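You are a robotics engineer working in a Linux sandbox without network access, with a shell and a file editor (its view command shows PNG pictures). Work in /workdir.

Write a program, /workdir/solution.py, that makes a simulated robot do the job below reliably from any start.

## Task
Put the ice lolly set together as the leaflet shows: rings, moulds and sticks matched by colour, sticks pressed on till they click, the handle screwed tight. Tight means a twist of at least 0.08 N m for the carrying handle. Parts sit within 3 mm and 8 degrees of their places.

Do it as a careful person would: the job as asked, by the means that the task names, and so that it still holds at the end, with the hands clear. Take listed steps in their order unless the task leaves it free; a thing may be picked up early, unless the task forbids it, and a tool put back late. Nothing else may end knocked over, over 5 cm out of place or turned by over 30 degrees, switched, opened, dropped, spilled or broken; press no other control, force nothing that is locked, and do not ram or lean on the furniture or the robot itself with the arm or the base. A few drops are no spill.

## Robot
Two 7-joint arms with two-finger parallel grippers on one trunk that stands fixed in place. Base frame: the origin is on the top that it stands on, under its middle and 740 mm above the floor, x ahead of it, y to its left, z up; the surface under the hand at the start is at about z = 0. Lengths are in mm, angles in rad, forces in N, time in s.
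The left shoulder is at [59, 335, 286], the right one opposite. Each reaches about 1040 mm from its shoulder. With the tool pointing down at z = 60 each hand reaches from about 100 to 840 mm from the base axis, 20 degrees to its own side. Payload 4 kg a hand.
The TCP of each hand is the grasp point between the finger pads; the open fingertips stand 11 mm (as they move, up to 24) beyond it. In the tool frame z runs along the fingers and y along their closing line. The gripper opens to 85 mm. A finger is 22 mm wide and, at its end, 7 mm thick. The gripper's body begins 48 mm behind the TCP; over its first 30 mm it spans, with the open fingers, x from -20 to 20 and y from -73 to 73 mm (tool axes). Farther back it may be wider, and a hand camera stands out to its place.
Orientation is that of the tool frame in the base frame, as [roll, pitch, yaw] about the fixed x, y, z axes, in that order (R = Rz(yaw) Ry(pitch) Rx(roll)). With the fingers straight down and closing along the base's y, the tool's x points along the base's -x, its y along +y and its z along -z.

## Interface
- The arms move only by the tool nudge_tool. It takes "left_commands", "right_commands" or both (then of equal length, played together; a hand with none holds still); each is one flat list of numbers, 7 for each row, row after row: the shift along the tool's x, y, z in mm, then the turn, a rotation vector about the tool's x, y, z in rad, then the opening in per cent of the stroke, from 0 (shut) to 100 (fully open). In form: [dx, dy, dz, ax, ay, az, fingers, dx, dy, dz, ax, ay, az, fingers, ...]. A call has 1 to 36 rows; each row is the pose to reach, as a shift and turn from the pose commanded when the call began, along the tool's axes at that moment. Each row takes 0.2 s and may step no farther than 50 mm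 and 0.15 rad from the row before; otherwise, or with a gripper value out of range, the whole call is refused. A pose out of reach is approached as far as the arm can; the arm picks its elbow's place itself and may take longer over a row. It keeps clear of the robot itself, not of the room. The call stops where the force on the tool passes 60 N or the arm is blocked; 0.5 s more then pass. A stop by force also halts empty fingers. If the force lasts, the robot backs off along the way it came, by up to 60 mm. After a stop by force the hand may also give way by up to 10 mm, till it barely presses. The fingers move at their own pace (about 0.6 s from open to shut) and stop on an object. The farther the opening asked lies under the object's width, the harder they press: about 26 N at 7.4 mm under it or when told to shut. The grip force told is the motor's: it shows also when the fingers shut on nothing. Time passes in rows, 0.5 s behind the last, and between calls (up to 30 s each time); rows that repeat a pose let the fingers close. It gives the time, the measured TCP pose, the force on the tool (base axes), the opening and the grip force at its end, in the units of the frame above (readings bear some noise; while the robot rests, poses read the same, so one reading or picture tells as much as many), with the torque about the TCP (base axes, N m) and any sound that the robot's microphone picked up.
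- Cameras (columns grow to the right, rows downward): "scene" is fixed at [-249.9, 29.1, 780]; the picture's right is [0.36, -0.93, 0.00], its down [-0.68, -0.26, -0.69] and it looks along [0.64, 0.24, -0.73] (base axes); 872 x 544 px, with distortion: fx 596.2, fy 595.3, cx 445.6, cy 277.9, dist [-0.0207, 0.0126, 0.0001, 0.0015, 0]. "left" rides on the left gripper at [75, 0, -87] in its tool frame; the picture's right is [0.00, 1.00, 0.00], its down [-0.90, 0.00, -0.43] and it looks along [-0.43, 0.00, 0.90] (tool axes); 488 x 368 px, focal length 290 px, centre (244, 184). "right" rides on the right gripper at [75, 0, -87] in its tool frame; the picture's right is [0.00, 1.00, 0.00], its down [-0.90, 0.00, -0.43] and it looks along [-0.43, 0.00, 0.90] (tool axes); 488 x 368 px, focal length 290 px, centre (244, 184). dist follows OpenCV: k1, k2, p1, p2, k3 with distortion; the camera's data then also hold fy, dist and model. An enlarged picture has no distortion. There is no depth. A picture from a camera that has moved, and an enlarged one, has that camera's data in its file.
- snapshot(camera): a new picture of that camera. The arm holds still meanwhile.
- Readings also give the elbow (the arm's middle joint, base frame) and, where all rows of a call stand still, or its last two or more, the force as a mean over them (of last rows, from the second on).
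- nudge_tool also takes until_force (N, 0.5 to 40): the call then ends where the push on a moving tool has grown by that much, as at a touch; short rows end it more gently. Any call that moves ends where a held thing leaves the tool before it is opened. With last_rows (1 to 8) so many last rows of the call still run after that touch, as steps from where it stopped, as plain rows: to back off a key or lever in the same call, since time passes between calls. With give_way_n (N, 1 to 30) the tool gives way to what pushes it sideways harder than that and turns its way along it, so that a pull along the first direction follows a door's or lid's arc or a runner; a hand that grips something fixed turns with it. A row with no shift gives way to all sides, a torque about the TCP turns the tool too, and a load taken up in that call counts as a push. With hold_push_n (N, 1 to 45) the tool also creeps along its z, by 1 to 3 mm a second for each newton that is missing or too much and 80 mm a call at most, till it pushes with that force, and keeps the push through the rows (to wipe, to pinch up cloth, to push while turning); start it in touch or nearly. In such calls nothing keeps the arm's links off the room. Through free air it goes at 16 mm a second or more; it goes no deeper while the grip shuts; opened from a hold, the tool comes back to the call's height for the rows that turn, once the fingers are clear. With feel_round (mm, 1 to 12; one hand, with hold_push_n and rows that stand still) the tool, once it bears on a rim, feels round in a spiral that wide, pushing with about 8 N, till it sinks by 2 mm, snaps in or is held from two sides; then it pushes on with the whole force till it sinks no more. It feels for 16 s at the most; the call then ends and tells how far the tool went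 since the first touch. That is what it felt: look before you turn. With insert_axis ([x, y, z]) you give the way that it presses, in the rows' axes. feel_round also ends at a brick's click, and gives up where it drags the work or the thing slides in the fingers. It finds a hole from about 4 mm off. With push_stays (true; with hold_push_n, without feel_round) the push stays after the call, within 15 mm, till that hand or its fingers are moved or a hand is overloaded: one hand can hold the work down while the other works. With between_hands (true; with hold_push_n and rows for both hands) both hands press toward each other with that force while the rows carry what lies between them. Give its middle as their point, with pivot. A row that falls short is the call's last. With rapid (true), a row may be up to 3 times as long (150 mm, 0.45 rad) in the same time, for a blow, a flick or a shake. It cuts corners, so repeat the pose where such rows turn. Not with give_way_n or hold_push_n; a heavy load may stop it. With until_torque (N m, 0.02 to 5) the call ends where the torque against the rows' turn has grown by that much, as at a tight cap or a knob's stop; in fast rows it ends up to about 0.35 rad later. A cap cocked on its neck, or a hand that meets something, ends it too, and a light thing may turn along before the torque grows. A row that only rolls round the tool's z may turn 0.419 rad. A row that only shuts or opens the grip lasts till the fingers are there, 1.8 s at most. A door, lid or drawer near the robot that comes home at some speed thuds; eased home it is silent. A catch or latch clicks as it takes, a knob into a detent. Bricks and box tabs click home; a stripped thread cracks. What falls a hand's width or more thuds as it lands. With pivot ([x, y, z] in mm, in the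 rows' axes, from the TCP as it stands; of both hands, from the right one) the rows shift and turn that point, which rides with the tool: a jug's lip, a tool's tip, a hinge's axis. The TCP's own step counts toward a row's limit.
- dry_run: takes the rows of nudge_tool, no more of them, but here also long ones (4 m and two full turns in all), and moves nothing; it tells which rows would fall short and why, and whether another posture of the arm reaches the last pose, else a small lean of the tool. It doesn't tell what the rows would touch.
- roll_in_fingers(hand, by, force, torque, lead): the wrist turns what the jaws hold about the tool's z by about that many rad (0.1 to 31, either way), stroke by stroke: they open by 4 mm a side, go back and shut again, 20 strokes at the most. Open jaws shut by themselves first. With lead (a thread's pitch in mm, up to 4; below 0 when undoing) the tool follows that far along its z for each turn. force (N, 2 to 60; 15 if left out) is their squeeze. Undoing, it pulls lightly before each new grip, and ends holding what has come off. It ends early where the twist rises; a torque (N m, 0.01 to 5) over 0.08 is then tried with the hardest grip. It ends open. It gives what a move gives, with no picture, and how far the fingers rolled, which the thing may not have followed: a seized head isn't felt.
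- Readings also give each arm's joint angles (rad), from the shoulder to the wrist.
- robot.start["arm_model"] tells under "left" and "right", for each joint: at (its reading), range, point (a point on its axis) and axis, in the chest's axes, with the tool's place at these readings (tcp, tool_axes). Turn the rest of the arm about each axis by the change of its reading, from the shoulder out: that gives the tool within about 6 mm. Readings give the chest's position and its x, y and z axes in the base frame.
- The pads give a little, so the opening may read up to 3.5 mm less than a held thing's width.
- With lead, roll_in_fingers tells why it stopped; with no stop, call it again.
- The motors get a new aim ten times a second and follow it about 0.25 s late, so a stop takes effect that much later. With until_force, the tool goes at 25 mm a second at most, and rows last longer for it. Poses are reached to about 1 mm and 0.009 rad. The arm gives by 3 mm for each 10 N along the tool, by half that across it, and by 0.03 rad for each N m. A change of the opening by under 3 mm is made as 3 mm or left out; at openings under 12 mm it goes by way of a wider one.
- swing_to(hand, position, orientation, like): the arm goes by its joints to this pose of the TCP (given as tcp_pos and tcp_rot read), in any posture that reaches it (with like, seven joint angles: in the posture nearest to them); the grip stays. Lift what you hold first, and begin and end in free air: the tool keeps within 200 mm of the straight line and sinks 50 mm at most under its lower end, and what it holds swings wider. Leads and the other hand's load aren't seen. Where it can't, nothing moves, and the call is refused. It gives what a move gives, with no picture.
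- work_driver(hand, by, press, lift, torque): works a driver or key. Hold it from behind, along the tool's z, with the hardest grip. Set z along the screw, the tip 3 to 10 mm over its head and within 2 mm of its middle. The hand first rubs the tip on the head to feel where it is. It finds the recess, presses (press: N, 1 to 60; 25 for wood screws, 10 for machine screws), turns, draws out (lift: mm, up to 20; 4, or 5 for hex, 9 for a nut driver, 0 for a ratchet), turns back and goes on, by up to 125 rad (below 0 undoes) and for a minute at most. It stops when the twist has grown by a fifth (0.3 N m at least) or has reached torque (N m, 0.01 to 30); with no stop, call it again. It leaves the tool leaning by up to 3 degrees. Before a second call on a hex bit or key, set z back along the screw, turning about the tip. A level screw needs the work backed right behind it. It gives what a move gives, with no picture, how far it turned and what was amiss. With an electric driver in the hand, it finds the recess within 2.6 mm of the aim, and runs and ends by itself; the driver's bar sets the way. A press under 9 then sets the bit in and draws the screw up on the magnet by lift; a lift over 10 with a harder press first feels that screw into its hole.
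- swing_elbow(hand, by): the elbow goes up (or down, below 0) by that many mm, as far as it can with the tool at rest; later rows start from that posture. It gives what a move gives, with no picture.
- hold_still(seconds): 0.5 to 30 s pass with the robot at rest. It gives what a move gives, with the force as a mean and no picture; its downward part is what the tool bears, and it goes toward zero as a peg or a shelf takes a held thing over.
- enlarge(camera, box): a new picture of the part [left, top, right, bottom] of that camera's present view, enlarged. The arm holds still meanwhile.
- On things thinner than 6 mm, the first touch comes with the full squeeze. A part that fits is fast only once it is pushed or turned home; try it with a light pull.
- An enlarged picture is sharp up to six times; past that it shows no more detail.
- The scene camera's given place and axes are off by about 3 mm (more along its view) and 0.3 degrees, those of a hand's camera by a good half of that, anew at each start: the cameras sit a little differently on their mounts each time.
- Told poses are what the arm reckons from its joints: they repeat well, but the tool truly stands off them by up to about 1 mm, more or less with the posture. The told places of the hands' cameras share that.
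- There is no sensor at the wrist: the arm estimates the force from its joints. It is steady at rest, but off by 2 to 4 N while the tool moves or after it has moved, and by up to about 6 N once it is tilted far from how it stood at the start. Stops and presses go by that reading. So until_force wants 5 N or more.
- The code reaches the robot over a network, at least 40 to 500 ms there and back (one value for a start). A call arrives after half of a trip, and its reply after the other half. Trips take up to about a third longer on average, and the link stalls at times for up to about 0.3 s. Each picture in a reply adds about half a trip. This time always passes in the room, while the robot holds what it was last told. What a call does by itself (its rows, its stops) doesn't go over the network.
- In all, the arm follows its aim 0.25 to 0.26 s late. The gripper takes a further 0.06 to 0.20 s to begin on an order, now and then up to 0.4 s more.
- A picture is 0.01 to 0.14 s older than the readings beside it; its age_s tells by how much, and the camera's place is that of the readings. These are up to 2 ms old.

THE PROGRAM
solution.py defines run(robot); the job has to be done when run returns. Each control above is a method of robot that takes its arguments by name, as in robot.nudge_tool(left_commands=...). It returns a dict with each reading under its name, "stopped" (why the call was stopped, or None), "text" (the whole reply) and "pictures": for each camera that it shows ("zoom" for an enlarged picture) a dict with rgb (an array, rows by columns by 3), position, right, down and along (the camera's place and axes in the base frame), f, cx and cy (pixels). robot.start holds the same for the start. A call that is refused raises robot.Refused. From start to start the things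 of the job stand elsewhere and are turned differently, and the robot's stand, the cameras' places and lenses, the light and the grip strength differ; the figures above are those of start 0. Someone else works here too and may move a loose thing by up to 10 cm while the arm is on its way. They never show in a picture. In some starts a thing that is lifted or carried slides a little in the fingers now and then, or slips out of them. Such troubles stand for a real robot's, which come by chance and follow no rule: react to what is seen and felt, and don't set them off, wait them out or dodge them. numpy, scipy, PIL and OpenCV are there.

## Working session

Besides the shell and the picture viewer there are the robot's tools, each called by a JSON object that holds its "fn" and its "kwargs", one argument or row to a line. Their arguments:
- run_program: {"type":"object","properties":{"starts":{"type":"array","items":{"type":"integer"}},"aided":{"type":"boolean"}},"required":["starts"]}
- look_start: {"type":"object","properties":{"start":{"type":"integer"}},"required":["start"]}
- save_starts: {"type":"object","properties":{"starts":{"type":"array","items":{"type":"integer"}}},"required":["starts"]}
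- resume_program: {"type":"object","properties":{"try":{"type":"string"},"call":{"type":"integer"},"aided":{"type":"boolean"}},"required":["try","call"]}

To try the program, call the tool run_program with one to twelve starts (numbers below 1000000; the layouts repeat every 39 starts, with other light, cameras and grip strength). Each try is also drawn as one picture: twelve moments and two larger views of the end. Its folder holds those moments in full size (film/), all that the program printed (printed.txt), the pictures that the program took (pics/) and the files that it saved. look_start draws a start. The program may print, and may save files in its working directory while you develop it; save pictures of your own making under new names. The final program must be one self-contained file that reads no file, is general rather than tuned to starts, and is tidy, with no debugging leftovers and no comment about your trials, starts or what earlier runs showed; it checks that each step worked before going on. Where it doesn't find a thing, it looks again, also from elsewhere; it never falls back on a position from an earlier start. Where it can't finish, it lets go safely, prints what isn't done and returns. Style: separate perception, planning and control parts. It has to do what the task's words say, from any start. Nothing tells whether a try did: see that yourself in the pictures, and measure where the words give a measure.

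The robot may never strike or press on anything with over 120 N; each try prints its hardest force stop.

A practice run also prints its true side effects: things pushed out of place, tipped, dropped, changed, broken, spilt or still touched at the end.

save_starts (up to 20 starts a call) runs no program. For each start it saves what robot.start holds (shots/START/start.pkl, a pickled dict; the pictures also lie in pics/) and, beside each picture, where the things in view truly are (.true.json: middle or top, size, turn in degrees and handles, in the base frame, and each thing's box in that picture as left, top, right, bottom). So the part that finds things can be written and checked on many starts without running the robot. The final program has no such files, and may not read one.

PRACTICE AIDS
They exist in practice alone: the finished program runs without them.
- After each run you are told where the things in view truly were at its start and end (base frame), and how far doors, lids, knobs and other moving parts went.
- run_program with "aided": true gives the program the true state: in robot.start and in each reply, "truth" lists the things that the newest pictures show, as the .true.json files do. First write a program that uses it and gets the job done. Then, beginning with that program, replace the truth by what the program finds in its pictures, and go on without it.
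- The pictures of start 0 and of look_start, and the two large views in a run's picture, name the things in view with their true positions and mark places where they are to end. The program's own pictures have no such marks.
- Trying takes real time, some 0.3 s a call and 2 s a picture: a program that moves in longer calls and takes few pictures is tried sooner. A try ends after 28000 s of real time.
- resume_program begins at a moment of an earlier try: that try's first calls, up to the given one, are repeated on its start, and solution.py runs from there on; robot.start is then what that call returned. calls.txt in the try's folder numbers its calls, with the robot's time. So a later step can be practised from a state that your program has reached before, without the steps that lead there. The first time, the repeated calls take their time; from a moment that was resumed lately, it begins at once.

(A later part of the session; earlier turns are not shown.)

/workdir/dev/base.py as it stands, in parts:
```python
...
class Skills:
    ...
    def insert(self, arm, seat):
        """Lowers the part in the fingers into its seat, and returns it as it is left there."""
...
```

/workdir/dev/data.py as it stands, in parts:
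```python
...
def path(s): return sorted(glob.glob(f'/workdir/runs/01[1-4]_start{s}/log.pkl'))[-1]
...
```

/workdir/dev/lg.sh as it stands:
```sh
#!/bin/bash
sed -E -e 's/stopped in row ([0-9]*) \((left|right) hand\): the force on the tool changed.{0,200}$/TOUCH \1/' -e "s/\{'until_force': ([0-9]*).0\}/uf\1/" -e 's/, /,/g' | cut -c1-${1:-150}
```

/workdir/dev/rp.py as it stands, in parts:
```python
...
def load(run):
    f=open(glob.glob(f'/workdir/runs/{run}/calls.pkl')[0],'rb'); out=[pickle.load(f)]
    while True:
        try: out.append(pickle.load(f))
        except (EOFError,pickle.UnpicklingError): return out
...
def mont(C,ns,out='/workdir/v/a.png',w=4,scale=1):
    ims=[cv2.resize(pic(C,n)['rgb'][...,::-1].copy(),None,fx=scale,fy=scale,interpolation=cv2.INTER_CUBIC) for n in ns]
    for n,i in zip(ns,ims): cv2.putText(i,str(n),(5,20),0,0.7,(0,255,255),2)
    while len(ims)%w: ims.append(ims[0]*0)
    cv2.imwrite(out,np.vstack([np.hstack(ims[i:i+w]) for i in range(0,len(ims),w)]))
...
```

View /workdir/v/a.png

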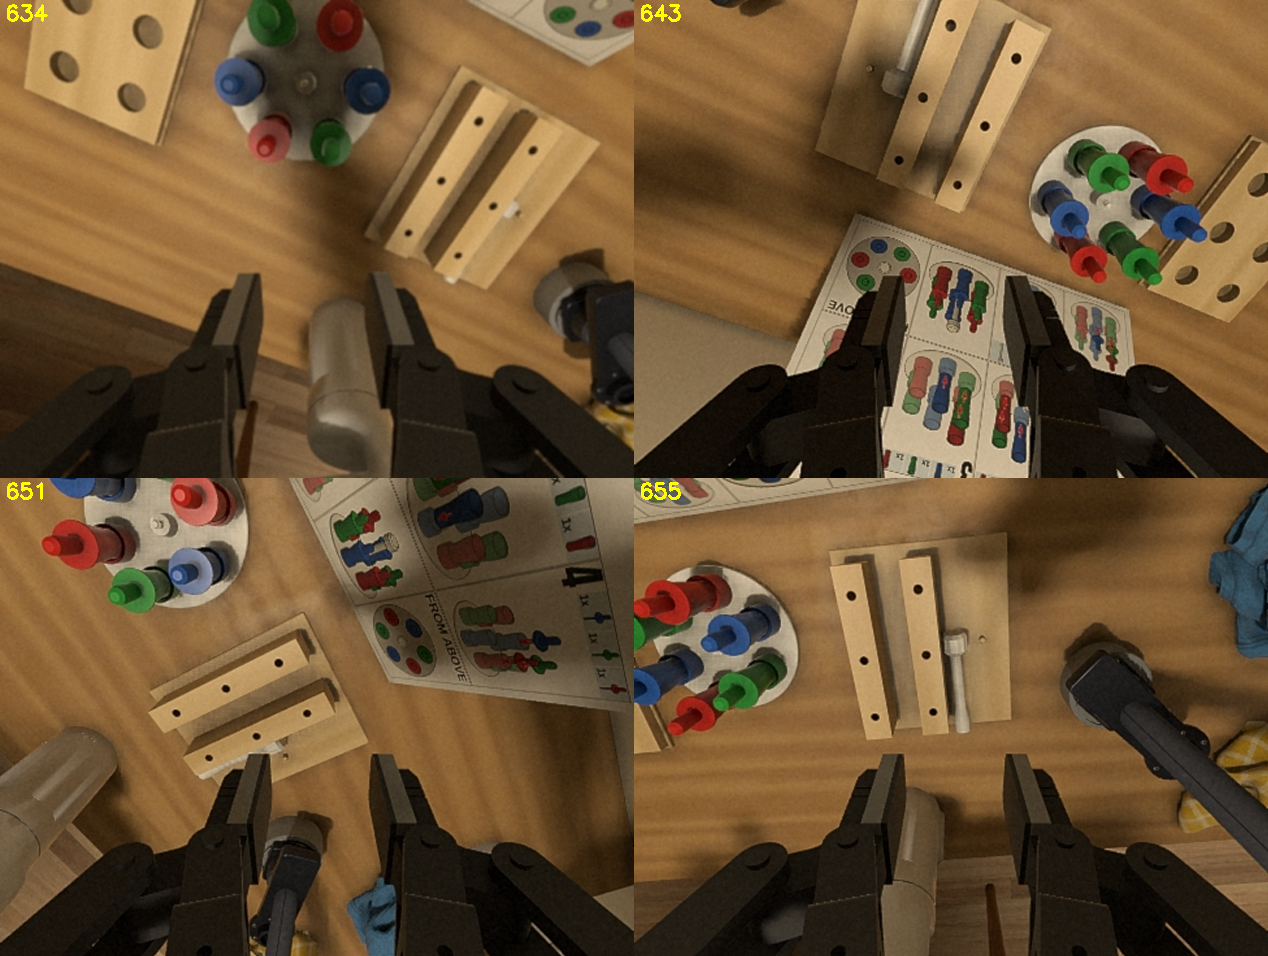

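```bash
cd /workdir && cat > dev/hist.py <<'EOF'
"""hist.py RUN NAME [NAME..]: when things truly moved"""
import sys; sys.path.insert(0,'dev')
import rp,numpy as np
C=rp.load(sys.argv[1]); lo=int(sys.argv[2]); hi=int(sys.argv[3]); last={}
for n,c in enumerate(C):
    if n and not isinstance(c[2],str):
        for t in c[2].get('truth') or []:
            if any(k in t['name'] for k in sys.argv[4:]):
                v=np.array([*t['centre'],t['yaw']])
                if t['name'] not in last or np.abs(v-last[t['name']])[:3].max()>1.5 or ('handle' not in t['name'] and abs(v[3]-last[t['name']][3])>1.5):
                    if lo<=n<=hi: print(n,c[0][:5],round(c[2].get('t',0)),t['name'],v,t.get('size'))
                    last[t['name']]=v
EOF
python3 dev/hist.py 022_start45 0 999 handle board; sed -n '/^PLAN.*handle/,$p' runs/022_start75/log.txt | head -64 | cut -c1-190
```

```text
1 nudge 1 carrying handle [136. 111.  21. 134.] [32.0, 32.0, 132.0]
1 nudge 1 stick board [ 202.  102.   30. -135.] [200.0, 230.0, 60.0]
3 swing 7 mould board [ 520.  421.   12. -135.] [150.0, 230.0, 24.0]
172 nudge 403 carrying handle [142. 116.  21.  51.] [32.0, 32.0, 132.0]
PLAN 879s (2s) handle [112.  51.  22.] tilt87 right slant75 w14 open34 -> [ 100. -160.   13.] cost 2.9+1.5
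   #413 882s nudge r [302.6, 231.9, 217.0] F [-0.7, -0.9, -0.9] Mz -0.14 w 34.8
   #414 884s swing r [212.2, 153.6, 185.6] F [0.1, 0.2, -2.0] Mz 0.04 w 34.8
   #415 887s swing r [138.4, 17.1, 148.0] F [0.0, -0.3, -2.4] Mz 0.07 w 34.8
  part handle (0.0s) sup 0.86 moved [ 0.5  0.  -0.1] err [ 1.5 -0.5  0.4]
   #418 890s nudge r [130.5, 31.5, 84.8] F [-0.7, -2.9, -0.5] Mz 0.12 w 34.8 {'until_force': 12.0}
  part handle (0.1s) sup 0.84 moved [ 0.6 -0.2  0.3] err [ 2.  -0.7  0.7]
   #421 893s nudge r [127.0, 40.4, 42.1] F [-1.0, -1.5, -0.8] Mz 0.19 w 34.8 {'until_force': 12.0}
   #422 894s nudge r [127.1, 40.4, 42.2] F [-0.7, -1.6, -0.4] Mz 0.19 w 16.0
   #423 897s nudge r [137.6, 29.8, 94.9] F [-0.9, -1.6, -2.6] Mz -0.11 w 16.0 {'until_force': 20}
   #424 898s nudge r [148.9, 18.2, 147.6] F [-1.3, -1.7, -2.7] Mz -0.09 w 16.0
  held (0.0s) sup 0.89 foot [-76.9  -1.   41.3] moved [-0.1 -1.4  0.4] axis [ 0.965  0.001 -0.263] err [2.2 0.1 0.2]
 onward (0s) handle [112.  51.  22.] tilt87 right slant75 w14 open34 -> [ 100. -160.   13.] cost 0.0+1.2
   #426 901s swing r [149.3, 19.1, 367.7] F [-0.3, -1.5, -3.4] Mz -0.08 w 16.0
   #427 905s swing r [109.8, -144.4, 193.5] F [-0.3, 0.9, -2.2] Mz 0.07 w 16.0
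   #428 906s swing r [110.3, -144.5, 143.7] F [-1.8, -0.7, -0.8] Mz 0.09 w 16.0
  held (0.0s) sup 0.88 foot [-76.9   0.4  41.6] moved [-0.1  1.5  0.3] axis [ 0.964  0.002 -0.266] err [1.5 0.7 0.8]
   #430 910s nudge r [108.6, -143.8, 58.3] F [-1.2, 0.2, -0.9] Mz 0.11 w 16.0 {'until_force': 12.0}
   #431 916s nudge r [108.8, -143.6, 33.9] F [-1.1, 1.0, 0.1] Mz 0.13 w 16.0 {'until_force': 5} stopped in row 27 (right hand): the force on the tool changed by as much as was asked; the com
   #432 917s nudge r [108.8, -143.6, 33.8] F [-1.1, 1.0, -0.1] Mz 0.12 w 33.5
   #433 919s nudge r [106.5, -106.7, 138.1] F [-1.4, -1.0, -2.4] Mz -0.04 w 33.5
  part handle (0.0s) sup 0.95 moved [-4.1  1.8  0.3] err [ 1.9 -0.2  0.7]
PLAN 919s (1s) handle [  96. -158.   14.] tilt87 left slant-45 w31 open51 -> ('handle', 0) cost 0.8+0.6
   #435 923s swing r [203.6, -165.0, 437.6] F [-1.6, -0.4, -2.5] Mz -0.09 w 33.5
   #436 924s nudge l [205.6, 493.2, 437.7] F [1.6, -1.3, 1.9] Mz -0.12 w 51.5
   #437 927s swing l [378.0, 639.4, 451.1] F [2.5, -2.3, -1.1] Mz 0.15 w 51.5
   #438 931s swing l [639.6, 455.2, 483.8] F [2.9, -2.1, 1.1] Mz 0.32 w 51.5
   #439 934s swing l [584.7, 36.8, 374.9] F [0.6, 0.0, 0.7] Mz 0.07 w 51.5
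   #440 937s swing l [191.4, -59.6, 230.4] F [1.7, 1.6, 0.6] Mz 0.01 w 51.5
   #441 939s swing l [191.3, -59.1, 110.0] F [0.3, 0.4, -0.6] Mz 0.18 w 51.2
  part handle (0.0s) sup 0.95 moved [-0.5  0.9 -0.3] err [1.4 0.7 0.4]
   #444 942s nudge l [160.2, -90.4, 61.8] F [1.0, 0.9, 1.6] Mz 0.16 w 51.2 {'until_force': 12.0}
  part handle (0.1s) sup 0.97 moved [0.1 0.2 0.4] err [1.5 0.9 0.8]
   #447 945s nudge l [138.9, -110.7, 29.0] F [1.1, -0.5, 0.7] Mz -0.06 w 51.2 {'until_force': 12.0}
   #448 946s nudge l [139.0, -110.5, 28.9] F [1.0, -0.5, 0.9] Mz -0.06 w 32.0
   #449 949s nudge l [138.9, -110.7, 84.6] F [0.5, -0.1, -0.2] Mz -0.18 w 32.0 {'until_force': 20}
   #450 950s nudge l [138.9, -110.5, 139.5] F [0.6, -1.0, 0.2] Mz -0.22 w 32.0
  held (0.0s) sup 0.93 foot [ 83.5   0.  101.4] moved [-0.1  0.2  0.5] axis [-0.702 -0.004 -0.712] err [ 1.1  0.8 -0.1]
 onward (0s) handle [  96. -158.   14.] tilt87 left slant45 w31 open51 -> ('handle', 0) cost 0.0+0.8
   #452 955s swing l [375.1, -35.3, 473.7] F [0.0, -0.9, 1.0] Mz -0.01 w 32.0
   #453 REFUSED swing_to it found no way there; nothing moved
   #454 958s swing l [378.6, -53.8, 593.8] F [0.4, 1.1, 1.1] Mz -0.09 w 32.0
   #455 960s swing l [375.0, -35.7, 693.0] F [1.3, -0.5, 1.1] Mz -0.11 w 32.0
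   #456 962s swing l [497.2, 1.7, 859.8] F [1.1, 0.5, -0.7] Mz -0.2 w 32.0
   #457 REFUSED swing_to it found no way there; nothing moved
   #458 964s swing l [626.2, 126.8, 838.2] F [1.9, -0.8, 0.9] Mz 0.12 w 32.0
   #459 966s swing l [703.9, 276.6, 715.1] F [1.4, -2.3, 1.1] Mz 0.37 w 32.0
   #460 968s swing l [686.6, 384.3, 530.5] F [1.9, -1.3, 0.3] Mz 0.28 w 32.0
   #461 970s swing l [585.1, 400.1, 361.7] F [0.9, -0.5, -1.6] Mz 0.05 w 32.0
   #462 972s swing l [458.3, 329.9, 282.9] F [1.1, -0.4, 0.2] Mz -0.08 w 32.0
   #463 974s swing l [370.6, 231.8, 320.1] F [1.9, 1.1, -2.0] Mz -0.26 w 32.0
   #464 975s swing l [370.0, 231.3, 269.3] F [0.2, -0.1, 1.1] Mz 0.02 w 32.0
  held (0.0s) sup 0.89 foot [ 83.5   1.5 101.3] moved [ 0.1  1.4 -0.1] axis [-0.704 -0.002 -0.711] err [ 0.7 -0.6  1.6]
  stand True [361.9 220.5  -1.2] 50.4 sup 0.93 err [-0.1 -1.5 -1.2]
   #466 979s nudge l [366.6, 231.3, 191.9] F [-0.2, 1.2, 0.0] Mz 0.08 w 32.0 {'until_force': 12.0}
  held (0.0s) sup 0.85 foot [ 83.9   1.5 100.9] moved [ 0.4  0.1 -0.4] axis [-0.709 -0.003 -0.706] err [ 1. -1.  1.]
  stand True [362.2 220.6  -0.3] 50.4 sup 0.92 err [ 0.2 -1.4 -0.3]
   #468 980s nudge l [368.0, 231.9, 192.8] F [0.3, 1.5, -0.5] Mz 0.01 w 32.0
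   #469 984s nudge l [368.0, 231.6, 175.9] F [1.6, 0.2, -0.2] Mz -0.04 w 32.0 {'until_force': 7} stopped in row 15 (left hand): the force on the tool changed by as much as was asked; the com
   #470 985s nudge l [368.0, 232.0, 181.2] F [0.4, 0.8, -1.7] Mz -0.17 w 32.0
   #471 986s nudge l [367.9, 231.7, 270.1] F [0.1, 1.9, -1.5] Mz 0.09 w 32.0
  held (0.6s) sup 0.53 foot [91.6  1.4 70.8] moved [  7.7  -0.1 -30.1] axis [-0.845 -0.002 -0.535] err [ 6.9 10.2 15.6]
   #473 988s nudge l [367.9, 231.6, 269.7] F [0.1, 1.8, -1.6] Mz 0.09 w 32.0
Trouble: the handle has slid in the fingers
```

```bash
cd /workdir && sed -n '/^PLAN.*handle/,$p' runs/022_start75/log.txt | sed -n 65,90p | cut -c1-190; python3 dev/hist.py 022_start75 0 999 board; python3 dev/hist.py 022_start75 460 500 handle; python3 - <<'EOF'
import sys; sys.path.insert(0,'dev')
import rp
C=rp.load('022_start75')
ns=[i for i,c in enumerate(C) if 450<i<500 and c[0]=='snapshot']
print(ns)
rp.mont(C,ns[:9],w=3,scale=1)
EOF
```

```text
 onward (0s) handle [  96. -158.   14.] tilt87 left slant58 w31 open51 -> ('handle', 0) cost 0.0+0.8
   #474 989s swing l [364.1, 231.1, 255.3] F [1.2, 1.3, 0.8] Mz 0.03 w 32.0
  held (0.8s) sup 0.5 foot [82.6  2.4 74.7] moved [-9.   1.   3.9] axis [-0.811 -0.016 -0.584] err [ 3.6 11.4 18.4]
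   #476 991s nudge l [364.2, 231.1, 255.2] F [1.0, 1.2, 0.8] Mz 0.04 w 32.0
Trouble: the handle has slid in the fingers
 onward (0s) handle [  96. -158.   14.] tilt87 left slant54 w31 open51 -> ('handle', 0) cost 0.0+0.8
   #477 992s swing l [364.9, 232.5, 250.1] F [0.5, 0.8, 0.6] Mz 0.09 w 32.0
  held (0.8s) sup 0.49 foot [82.4  2.9 70.7] moved [-0.2  0.5 -4. ] axis [-0.836 -0.021 -0.548] err [ 4.5  9.6 20.8]
  stand True [362.7 220.2  -0.6] 50.1 sup 0.86 err [ 0.7 -1.8 -0.6]
   #479 997s nudge l [365.9, 233.5, 169.3] F [-0.8, -0.3, 2.0] Mz 0.26 w 32.0 {'until_force': 12.0}
  held (1.0s) sup 0.45 foot [82.6  3.4 70.2] moved [ 0.2  0.4 -0.4] axis [-0.839 -0.024 -0.544] err [ 5.2 10.  20.6]
  stand True [362.5 220.1   0.1] 50.7 sup 0.83 err [ 0.5 -1.9  0.1]
   #481 1000s nudge l [364.8, 234.4, 169.7] F [-0.5, 0.6, 0.4] Mz 0.14 w 32.0
   #482 1005s nudge l [365.1, 234.2, 138.6] F [1.5, 1.3, 1.9] Mz 0.06 w 32.0 {'until_force': 7} stopped in row 24 (left hand): the force on the tool changed by as much as was asked; the comm
   #483 1006s nudge l [365.2, 234.2, 138.5] F [1.2, 0.7, 1.7] Mz 0.1 w 51.5
   #484 1008s nudge l [391.0, 323.0, 198.2] F [1.1, 0.5, -0.1] Mz -0.17 w 51.5
  stand True [362.7 219.9  -0. ] 50.6 sup 0.85 err [ 0.7 -2.1 -0. ]
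  shows ('handle', 0) False 0.2
  part handle (0.7s) NOT SEEN [ 3.4 -7.8 35.1]
Trouble: the handle isn't where it was put
   #486 1015s swing l [288.6, 484.9, 380.8] F [2.7, -1.0, -1.5] Mz -0.19 w 51.5
   #488 1019s swing l [386.9, 595.9, 379.6] F [1.7, 0.0, -0.7] Mz -0.07 w 51.5
   #490 1024s swing l [564.8, 566.3, 379.5] F [0.9, -1.2, -0.6] Mz 0.02 w 51.5
   #492 1027s swing l [408.4, 436.4, 380.2] F [1.9, 0.8, 0.0] Mz -0.05 w 51.5
   #494 1030s swing l [318.3, 285.5, 380.3] F [1.4, -0.3, -0.7] Mz -0.03 w 51.5
   #496 1032s swing l [471.3, 306.1, 406.1] F [1.2, 0.0, -0.9] Mz -0.07 w 51.5
1 nudge 1 stick board [ 166.   67.   30. -135.] [200.0, 230.0, 60.0]
2 nudge 2 mould board [ 484.  385.   12. -135.] [150.0, 230.0, 24.0]
195 nudge 367 stick board [ 176.   67.   30. -132.] [200.0, 230.0, 60.0]
460 swing 968 carrying handle [750. 405. 536. -79.] [32.0, 32.0, 132.0]
461 swing 970 carrying handle [634. 433. 330. -45.] [32.0, 32.0, 132.0]
462 swing 972 carrying handle [479. 350. 223. -18.] [32.0, 32.0, 132.0]
463 swing 974 carrying handle [364. 222. 254.  -7.] [32.0, 32.0, 132.0]
464 swing 975 carrying handle [364. 221. 203.  -7.] [32.0, 32.0, 132.0]
466 nudge 979 carrying handle [361. 221. 126.  -7.] [32.0, 32.0, 132.0]
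469 nudge 984 carrying handle [362. 221. 110.  -7.] [32.0, 32.0, 132.0]
470 nudge 985 carrying handle [362. 221. 115.  -7.] [32.0, 32.0, 132.0]
471 nudge 986 carrying handle [362. 221. 204.  -7.] [32.0, 32.0, 132.0]
474 swing 989 carrying handle [358. 205. 193.   8.] [32.0, 32.0, 132.0]
477 swing 992 carrying handle [358. 211. 187.   8.] [32.0, 32.0, 132.0]
479 nudge 997 carrying handle [358. 210. 107.   8.] [32.0, 32.0, 132.0]
482 nudge 1005 carrying handle [357. 210.  77.   8.] [32.0, 32.0, 132.0]
483 nudge 1006 carrying handle [359. 228.  66.   0.] [32.0, 32.0, 132.0]
[451, 465, 467, 472, 475, 478, 480, 485, 487, 489, 491, 493, 495, 498]
```

View /workdir/v/a.png

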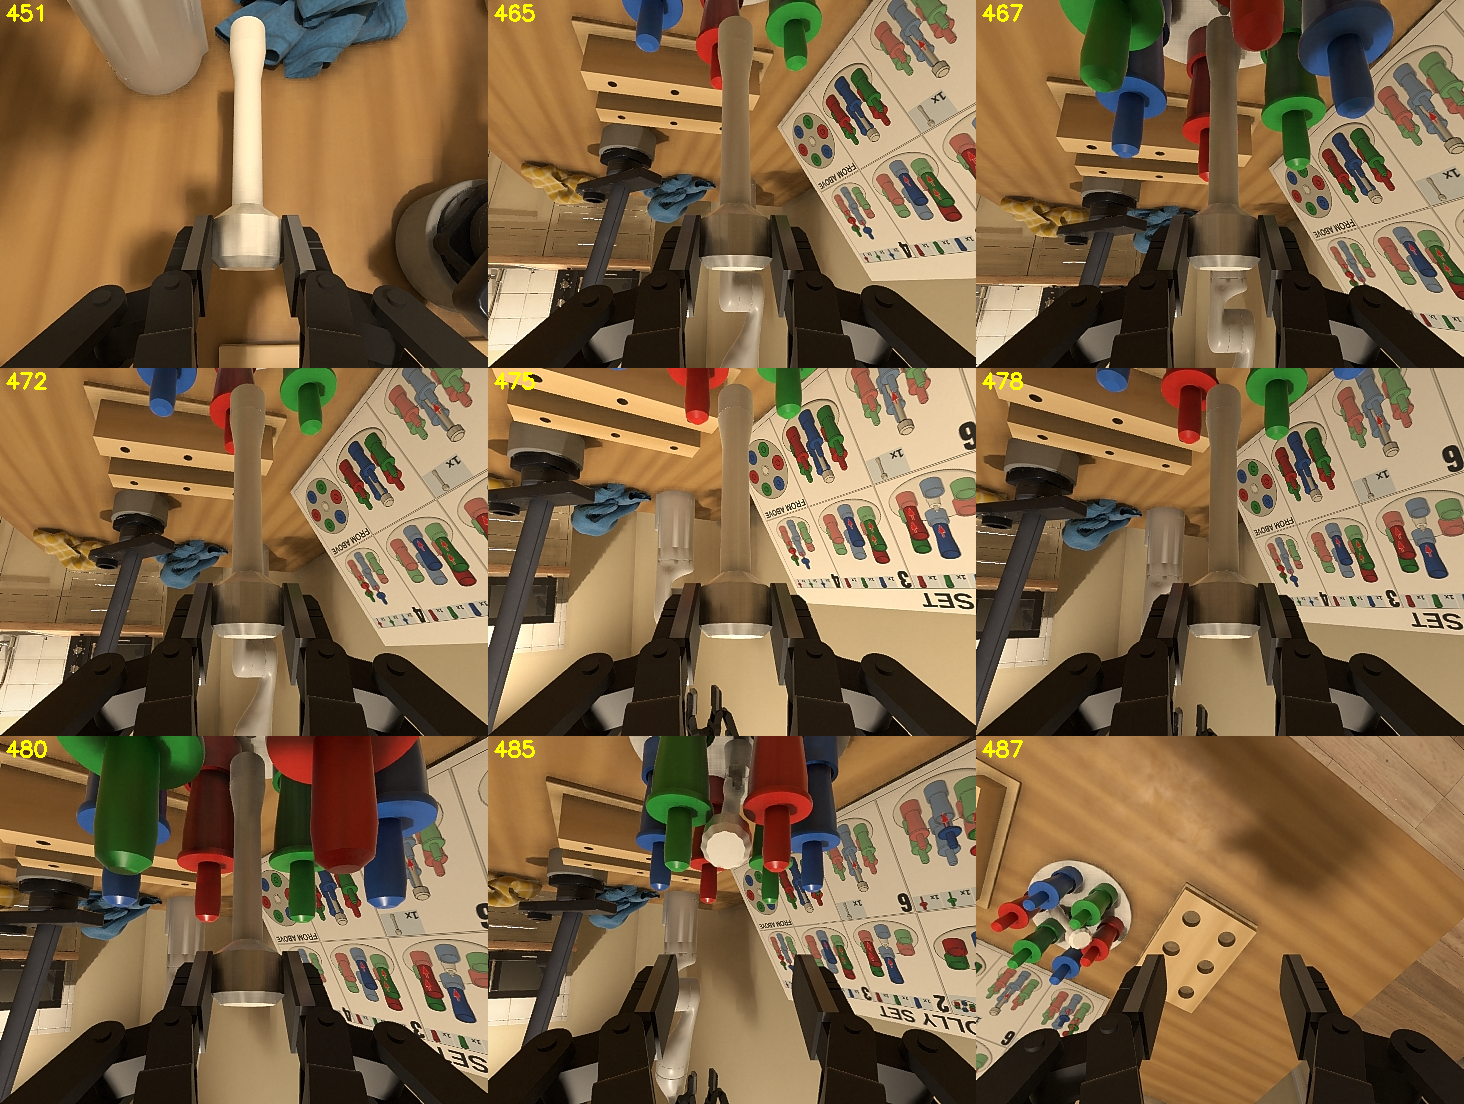

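```bash
cd /workdir && sed -n '/^PLAN.*handle/,$p' runs/022_start61/log.txt | grep -v "shows\|swing . .*38[0-9]\.[0-9]\] \|swing . .*379\.[0-9]\] " | head -120 | sed -e 's/ Mz [-0-9.]*//' -e 's/the force on the tool.*//' -e 's/; the commanded.*//' | dev/lg.sh 150
```

```text
PLAN 619s (2s) handle [138.  64.  17.] tilt90 left slant-105 w14 open34 -> [460. 320.  13.] cost 0.5+0.3
   #328 622s nudge l [256.1,494.8,200.4] F [0.5,-0.6,0.6] w 34.9
   #329 625s swing l [325.4,343.6,173.3] F [-0.5,0.8,1.4] w 34.9
   #330 628s swing l [292.0,173.9,151.5] F [1.1,0.9,0.2] w 34.9
   #331 630s swing l [156.9,48.1,137.7] F [-0.5,1.2,-0.3] w 34.9
  part handle (0.0s) sup 0.88 moved [-0.4  2.1 -0.3] err [-0.8  0.6  0.1]
   #334 633s nudge l [138.2,59.0,75.8] F [-0.6,2.1,2.0] w 34.9 uf12
  part handle (0.1s) sup 0.91 moved [-1.   0.   0.5] err [-1.8  0.7  0.5]
   #337 636s nudge l [127.6,65.8,32.7] F [-2.4,1.2,1.7] w 34.9 uf12
   #338 637s nudge l [128.0,65.5,32.7] F [-2.1,1.1,1.5] w 16.0
   #339 640s nudge l [144.4,64.9,85.3] F [-1.1,1.3,1.5] w 16.0 uf
   #340 642s nudge l [160.0,65.3,138.1] F [-2.1,2.5,0.1] w 16.0
  held (0.4s) sup 0.79 foot [75.4 -0.4 -3.6] moved [ 0.2 -1.4  0.7] axis [-0.965  0.006  0.261] err [-1.7  0.5 -0.7]
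 onward (0s) handle [138.  64.  17.] tilt90 left slant105 w14 open34 -> [460. 320.  13.] cost 0.0+0.3
   #342 644s swing l [199.9,23.7,200.4] F [0.2,0.8,-0.6] w 0.0 heard: thud stopped (left hand): the held thing left the tool
Trouble: the handle slipped out of the fingers
   #343 647s swing l [355.6,231.7,286.6] F [-0.4,0.3,0.2] w 0.0
   #360 682s swing l [204.9,493.2,438.3] F [0.7,1.2,1.2] w 0.0
SURVEY 710s (19s) True 13 seated 12 ['green mould 0.00','blue mould 0.00','red mould 0.00','red mould 0.00','blue mould 0.00','green mould 0.00','gree
PLAN 710s (1s) handle [286. -84.  14.] tilt87 left slant-45 w31 open51 -> ('handle',0) cost 4.5+0.6
   #375 736s swing r [203.3,-165.3,437.3] F [1.1,0.5,-0.8] w 35.2
   #376 738s nudge l [205.1,493.2,438.0] F [0.8,1.4,1.3] w 51.7
Trouble: no clear way for the arm
PLAN 738s (1s) handle [286. -84.  14.] tilt87 left slant-45 w14 open26 -> ('handle',0) cost 6.1+1.4
   #377 746s nudge l [205.1,493.2,437.9] F [1.0,1.4,1.4] w 25.7
   #378 753s swing l [517.8,388.7,440.7] F [-1.7,1.9,-0.5] w 25.7
   #379 756s swing l [679.1,224.5,467.1] F [-2.0,0.2,-1.5] w 25.7
   #381 762s swing l [530.5,129.5,271.6] F [-4.4,1.9,1.7] w 25.7
   #382 765s swing l [300.8,171.6,317.2] F [-3.7,1.3,2.9] w 25.7
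   #383 767s swing l [189.7,-119.6,108.4] F [-1.9,0.0,-0.9] w 25.7
  part handle (0.0s) sup 0.94 moved [-0.5  1.2  1. ] err [-0.9  0.6  1.7]
   #386 771s nudge l [233.2,-101.9,63.4] F [-1.7,0.7,0.5] w 25.7 uf12
  part handle (0.0s) sup 0.96 moved [ 0.4  0.1 -0.4] err [-0.5  0.8  1.4]
   #389 774s nudge l [261.9,-94.2,29.7] F [-3.4,0.3,0.5] w 25.7 uf12
   #390 775s nudge l [261.8,-94.2,29.7] F [-3.1,0.2,0.7] w 15.6
   #391 778s nudge l [261.6,-93.6,85.3] F [-1.0,0.0,-2.2] w 15.6 uf
   #392 779s nudge l [261.8,-94.1,140.3] F [-1.6,-1.0,-0.4] w 15.6
  held (0.0s) sup 0.89 foot [56.2 -0.2 75.8] moved [-0.4 -0.2  0.2] axis [-0.708 -0.002 -0.706] err [-0.6  0.8  0.8]
 onward (0s) handle [286. -84.  14.] tilt87 left slant45 w14 open26 -> ('handle',0) cost 0.0+1.6
Trouble: no clear way for the arm
 onward (0s) handle [286. -84.  14.] tilt87 left slant45 w14 open26 -> ('handle',0) cost 0.0+1.6
   #394 794s swing l [301.5,165.6,138.1] F [-3.4,-1.0,3.8] w 15.6
   #395 798s swing l [608.0,373.9,432.9] F [-4.8,-1.1,0.5] w 15.6
   #396 801s swing l [768.9,408.8,426.6] F [-4.4,1.3,-1.1] w 15.6
   #397 REFUSED swing_to it found no way there; nothing moved
   #398 803s swing l [786.6,412.3,375.0] F [-2.5,-1.6,0.0] w 15.6
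   #399 805s swing l [765.0,417.4,343.6] F [-3.4,0.8,-1.9] w 0.0 heard: thud stopped (left hand): the held thing left the tool
Trouble: the handle slipped out of the fingers
   #400 808s swing l [587.1,435.3,364.9] F [0.6,-3.2,-0.7] w 0.0 heard: thud
   #417 840s swing l [205.2,493.5,437.5] F [-0.5,-0.2,0.8] w 0.0
SURVEY 868s (22s) True 13 seated 12 ['green mould 0.00','blue mould 0.00','red mould 0.00','red mould 0.00','blue mould 0.00','green mould 0.00','gree
PLAN 868s (0s) None
   #432 899s swing r [203.4,-165.0,437.2] F [0.4,0.3,-0.8] w 35.2
   #443 920s swing l [477.0,288.6,407.0] F [-2.2,0.0,-0.3] w 0.0
   #450 936s swing l [205.1,493.5,438.1] F [0.2,-0.3,-0.1] w 0.0
SURVEY 962s (23s) True 13 seated 12 ['green mould 0.00','blue mould 0.00','red mould 0.00','red mould 0.00','blue mould 0.00','green mould 0.00','gree
PLAN 962s (0s) None
   #465 994s swing r [203.4,-164.7,438.0] F [0.6,0.9,-0.4] w 35.2
   #482 1033s swing l [205.6,493.5,437.6] F [0.8,1.4,1.3] w 0.0
SURVEY 1061s (28s) True 13 seated 12 ['green mould 0.00','blue mould 0.00','red mould 0.00','red mould 0.00','blue mould 0.00','green mould 0.00','gre
PLAN 1061s (1s) handle [801. 274.  24.] tilt90 left slant-60 w31 open43 -> ('handle',0) cost 3.2+1.0
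   #497 1097s swing r [202.9,-165.4,437.4] F [1.3,1.2,-0.3] w 35.2
   #498 1098s nudge l [205.6,493.5,437.5] F [0.5,1.4,1.1] w 43.5
   #499 1101s swing l [356.4,779.4,487.0] F [-4.6,0.5,0.6] w 43.5
   #500 1104s swing l [639.0,841.6,529.4] F [-4.3,0.0,0.3] w 43.5
   #502 1109s swing l [765.6,404.9,113.1] F [0.5,0.1,-0.6] w 43.5
  part handle (0.0s) sup 0.76 moved [ 1.5  5.4 -0.3] err [-8.1  4.2 10.9]
   #505 1113s nudge l [794.7,371.7,68.8] F [1.3,-0.7,-1.0] w 43.5 uf12
  part handle (0.1s) sup 0.75 moved [-0.1 -2.3 -0.6] err [-8.2  1.9 10.3]
   #508 1116s nudge l [812.3,340.6,35.3] F [0.4,0.3,1.2] w 43.5 uf12
   #509 1117s nudge l [812.1,340.4,35.2] F [0.8,-0.7,0.2] w 31.6
   #510 1120s nudge l [812.1,375.2,77.6] F [0.1,-1.3,-1.6] w 31.6 uf
   #511 1121s nudge l [811.9,409.6,120.0] F [-0.1,-1.3,-4.3] w 31.6
  held (0.5s) sup 0.93 foot [94.9  0.  94.5] moved [-8.6 -0.7 15.7] axis [-0.829  0.    -0.56 ] err [-0.  -0.1  0.2]
 onward (0s) handle [801. 274.  24.] tilt90 left slant56 w31 open43 -> ('handle',0) cost 0.0+1.1
   #513 1125s swing l [823.1,440.9,141.5] F [-1.0,-1.1,-4.4] w 31.6
   #514 1128s swing l [719.1,473.3,166.5] F [-0.7,-0.1,-1.2] w 31.6
   #515 REFUSED swing_to it found no way there; nothing moved
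   #516 1130s swing l [699.4,497.0,254.3] F [-2.6,-0.1,-1.7] w 31.6
   #517 1133s swing l [540.0,486.0,287.4] F [-3.7,1.2,2.1] w 31.6
   #518 1135s swing l [310.9,404.4,321.1] F [-3.0,0.6,1.8] w 31.6
   #519 1136s swing l [311.0,404.8,271.5] F [-2.9,1.3,4.4] w 31.6
  held (0.6s) sup 0.51 foot [86.4  0.8 85.3] moved [-8.5  0.8 -9.1] axis [-0.836 -0.003 -0.549] err [-0.3 -2.9 10.1]
   #521 1138s nudge l [311.2,404.8,271.7] F [-3.0,1.3,4.2] w 31.6
Trouble: the handle has slid in the fingers
 onward (0s) handle [801. 274.  24.] tilt90 left slant57 w31 open43 -> ('handle',0) cost 0.0+1.0
   #522 1139s swing l [305.1,404.0,258.7] F [-2.9,1.4,2.4] w 31.6
  held (0.8s) sup 0.5 foot [86.8  0.8 85.5] moved [0.4 0.  0.1] axis [-0.836 -0.005 -0.549] err [-1.  -2.3 10.2]
  stand True [301.1 429.   -0.2] -46.7 sup 0.91 err [-2.9 -0.  -0.2]
   #524 1144s nudge l [304.6,406.1,181.6] F [-5.0,3.2,2.3] w 31.6 uf12
  held (0.6s) sup 0.48 foot [87.7  1.1 85.2] moved [ 0.9  0.3 -0.3] axis [-0.84  -0.005 -0.543] err [-0.9 -2.8  9.4]
  stand True [302.1 430.2  -1.4] -45.3 sup 0.93 err [-1.9  1.2 -1.4]
   #526 1146s nudge l [305.2,405.7,180.5] F [-4.7,3.0,2.5] w 31.6
   #527 1148s nudge l [305.1,405.8,173.9] F [-4.3,2.8,3.8] w 31.6 {'until_force': 7} stopped in row 8 (left hand): 
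   #528 1150s nudge l [305.5,405.9,178.5] F [-4.4,2.4,2.1] w 31.6
   #529 1151s nudge l [305.2,406.0,258.7] F [-4.5,1.8,1.7] w 31.6
  held (0.7s) sup 0.52 foot [87.8  0.3 85.5] moved [ 0.  -0.8  0.3] axis [-0.838 -0.001 -0.545] err [-0.9 -2.1  9.6]
  stand True [301.3 430.2  -1.3] -46.5 sup 0.88 err [-2.7  1.2 -1.3]
   #531 1156s nudge l [304.7,406.9,181.0] F [-5.4,2.1,3.4] w 31.6 uf12
  held (0.7s) sup 0.51 foot [88.1  0.7 85.7] moved [0.4 0.5 0.2] axis [-0.839 -0.005 -0.545] err [-0.6 -2.2  8.5]
  stand True [302.1 430.6  -1.6] -45.3 sup 0.94 err [-1.9  1.6 -1.6]
   #533 1158s nudge l [305.6,406.8,181.1] F [-5.3,2.7,3.1] w 31.6
   #534 1160s nudge l [305.6,406.8,173.8] F [-5.1,1.4,3.5] w 31.6 {'until_force': 7} stopped in row 8 (left hand): 
   #535 1161s nudge l [305.6,407.0,178.7] F [-5.1,2.5,0.6] w 31.6
   #536 1162s nudge l [306.7,406.8,178.3] F [-5.1,1.8,0.9] w 31.6
   #537 1164s nudge l [306.9,406.5,173.7] F [-4.4,1.5,3.1] w 31.6 {'until_force': 7} stopped in row 7 (left hand): 
   #538 1165s nudge l [306.4,406.8,178.4] F [-3.9,1.7,0.7] w 31.6
   #539 1166s nudge l [305.9,408.4,178.5] F [-4.2,1.1,0.7] w 31.6
   #540 1168s nudge l [306.3,408.2,173.8] F [-3.6,1.1,1.6] w 31.6 {'until_force': 7} stopped in row 6 (left hand): 
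   #541 1168s nudge l [306.2,408.2,178.3] F [-4.3,0.8,0.6] w 31.6
   #542 1169s nudge l [305.2,408.3,179.1] F [-4.7,0.3,1.4] w 31.6
   #543 1171s nudge l [304.7,407.8,173.6] F [-5.7,0.9,2.8] w 31.6 {'until_force': 7} stopped in row 7 (left hand): 
   #544 1172s nudge l [304.4,407.7,178.3] F [-4.9,0.1,1.5] w 31.6
   #545 1173s nudge l [304.1,406.2,178.5] F [-5.1,0.4,2.2] w 31.6
   #546 1175s nudge l [304.0,406.8,173.6] F [-5.1,-0.7,2.9] w 31.6 {'until_force': 7} stopped in row 7 (left hand): 
   #547 1176s nudge l [303.9,406.8,178.8] F [-5.5,-1.1,1.7] w 31.6
   #548 1177s nudge l [304.5,405.4,178.7] F [-5.5,-0.8,2.3] w 31.6
   #549 1180s nudge l [305.6,405.2,164.7] F [-2.8,0.3,5.0] w 31.6 {'until_force': 7} stopped in row 13 (left hand): 
   #550 1181s nudge l [304.7,405.4,170.0] F [-5.4,0.1,2.3] w 31.6
   #551 1182s nudge l [305.5,405.0,169.6] F [-6.3,-0.3,2.1] w 31.6
```

```bash
cd /workdir && ls && wc -l src/* && ls dev && ls tries 2>/dev/null | tail -20; cat dev/build.py; cat dev/debug.py
```

```text
dev
pics
runs
sets
shots
solution.py
src
start0
v
   128 src/00_head.py
   321 src/10_shapes.py
   202 src/20_view.py
   267 src/30_find.py
   152 src/35_scene.py
   104 src/40_kin.py
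   103 src/50_route.py
   117 src/52_holds.py
   240 src/54_plan.py
   124 src/60_arm.py
   329 src/70_skills.py
    98 src/80_job.py
  2185 total
base.py
build.py
cover.py
data.py
debug.py
dump.py
ed.py
explib.py
grip.py
hist.py
last_solution.py
lg.sh
mont.py
ortho.py
prof.py
rp.py
sets.py
slides.py
sm.sh
summ.py
survey_exp.py
t1.py
t10.py
t11.py
t12.py
t13.py
t14.py
t15.py
t2.py
t20.py
t21.py
t22.py
t23.py
t3.py
t30.py
t31.py
t32.py
t4.py
t5.py
t6.py
t7.py
t8.py
t9.py
import glob,sys
src=''.join(open(f).read() for f in sorted(glob.glob('/workdir/src/*.py')))
open('/workdir/dev/base.py','w').write(src)
if len(sys.argv)>1:
    open('/workdir/solution.py','w').write(src+''.join('\n'+open(f).read() for f in sys.argv[1:] if f!='-'))

# ---- development hooks
import pickle, time, traceback, resource
cv2.setNumThreads(1)
np.set_printoptions(suppress=True, linewidth=250)
_N={'stand':'lolly stand','leaflet':'lolly leaflet','stick board':'stick board','mould board':'mould board','mould':'lolly mould','stick':'lolly stick','handle':'carrying handle'}
class Recorder:
    def __init__(s, robot):
        s.r=robot; s.start=robot.start; s.Refused=robot.Refused; s.f=open('calls.pkl','wb'); s.truth=[]; s.t=0; s.n=0
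        pickle.dump({k:v for k,v in robot.start.items() if k!='pictures'},s.f)
    def __getattr__(s, name):
        def call(**kw):
            s.n+=1
            if s.t>_LIMIT or _TROUBLES[0]>_MOST: raise SystemError('dev abort')
            try: r=getattr(s.r,name)(**kw)
            except s.Refused as e:
                pickle.dump((name,kw,str(e)),s.f); print(f'   #{s.n} REFUSED',name,str(e)[:300]); raise
            c=dict(r); c['pictures']={k:{**v,'rgb':cv2.imencode('.png',v['rgb'])[1]} for k,v in (r.get('pictures') or {}).items()}
            pickle.dump((name,kw,c),s.f); s.f.flush()
            if r.get('pictures') and r.get('truth') is not None: s.truth=r['truth']
            s.t=r.get('t',s.t)
            if name=='dry_run':
                if 'fall short' in r['text']: print('   dry',r['text'][:300])
            elif name!='snapshot':
                h=kw.get('hand') or ('left' if 'left_commands' in kw else 'right')
                extra=[l[:160] for l in r['text'].split('\n') if not l.startswith(('left','right','chest','t:','truth'))]
                o={k:v for k,v in kw.items() if k not in('hand','position','orientation','like','left_commands','right_commands')}
                print(f"   #{s.n} {s.t:.0f}s {name[:5]} {h[0]}",r[h+'_tcp_pos'],'F',r[h+'_contact_force'],'Mz',r[h+'_moment'][2],'w',r[h+'_grip_width'],*([o] if o else []),*extra)
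            return r
        return call
def _err(thing):
    c=[np.array(t['centre']) for t in _R.truth if t['name']==_N[thing.kind]]
    m=thing.middle if thing.kind in PROFILES else thing.pose.pos+22*UP
    return min((m-x for x in c),key=norm).round(1) if c else None
def _hook(owner,name,after):
    f=owner[name] if isinstance(owner,dict) else getattr(owner,name)
    def g(*a,**k):
        t=time.process_time(); r=f(*a,**k); after(r,time.process_time()-t,*a); return r
    if isinstance(owner,dict): owner[name]=g
    else: setattr(owner,name,g)
def _tr(t): return t and f"{t.take.part.name} {t.take.part.middle.round()} tilt{np.degrees(np.arccos(t.take.part.axis[2])):.0f} {t.take.hand} slant{np.degrees(t.take.hold.slant):.0f} w{t.take.hold.width} open{t.take.opening:.0f} -> {tuple(t.seat) if t.seat else t.put.part.middle.round()} cost {t.take.cost:.1f}+{t.put.cost:.1f}"
_hook(Planner,'next_transfer',lambda r,dt,*a: print(f'PLAN {_R.t:.0f}s ({dt:.0f}s)',_tr(r),flush=True))
_hook(Planner,'onward',lambda r,dt,*a: print(f' onward ({dt:.0f}s)',_tr(r)))
_hook(Scene,'take_in',lambda r,dt,s,*a: print(f'SURVEY {_R.t:.0f}s ({dt:.0f}s)',r,len(s.parts),'seated',len(s.occupants()) if r else 0,[f'{p.name} {p.support:.2f}' for p in s.parts if p.support<0.75],f'{resource.getrusage(0).ru_maxrss//1024}MB'))
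_hook(Scene,'check_part',lambda r,dt,s,p,*a: print('  part',p.name,f'({dt:.1f}s)',*(('sup',round(r.support,2),'moved',(r.middle-p.middle).round(1),'err',_err(r)) if r else ('NOT SEEN',_err(p)))))
_hook(Scene,'check_stand',lambda r,dt,s,*a: print('  stand',r,s.stand.pose.pos.round(1),round(np.degrees(np.arctan2(s.stand.pose.rot[1,0],s.stand.pose.rot[0,0])),1),'sup',round(s.stand.support,2),'err',_err(s.stand)))
_hook(globals(),'fit',lambda r,dt,*a: r and len(a)>1 and _SUP.append(r[0].support))
_SUP=[]
_hook(Scene,'shows',lambda r,dt,s,seat,v: print('  shows',tuple(seat),r,round(_SUP[-1],2)))
_hook(globals(),'check_held',lambda r,dt,h,v,tool,ar: print('  held',f'({dt:.1f}s)',*(('sup',round(r.support,2),'foot',r.pose.pos.round(1),'moved',(r.pose.pos-h.pose.pos).round(1),'axis',r.axis.round(3),'err',_err(r.carried(tool))) if r else ('NOT SEEN',))))
_LIMIT,_MOST,_TROUBLES=2300,9,[0]
def _count(self,*a): _TROUBLES[0]+=not isinstance(self,Change); Exception.__init__(self,*a)
Trouble.__init__=_count
_run=run
def run(robot):
    global _R
    _R=Recorder(robot); import builtins; log=open('log.txt','w')
    globals()['print']=lambda *a,**k: builtins.print(*a,file=log,flush=True)
    try: _run(_R)
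    except Exception: print(traceback.format_exc()); builtins.print('EXCEPTION')
    print(f'END {_R.t:.0f}s cpu {time.process_time():.0f}s')
```

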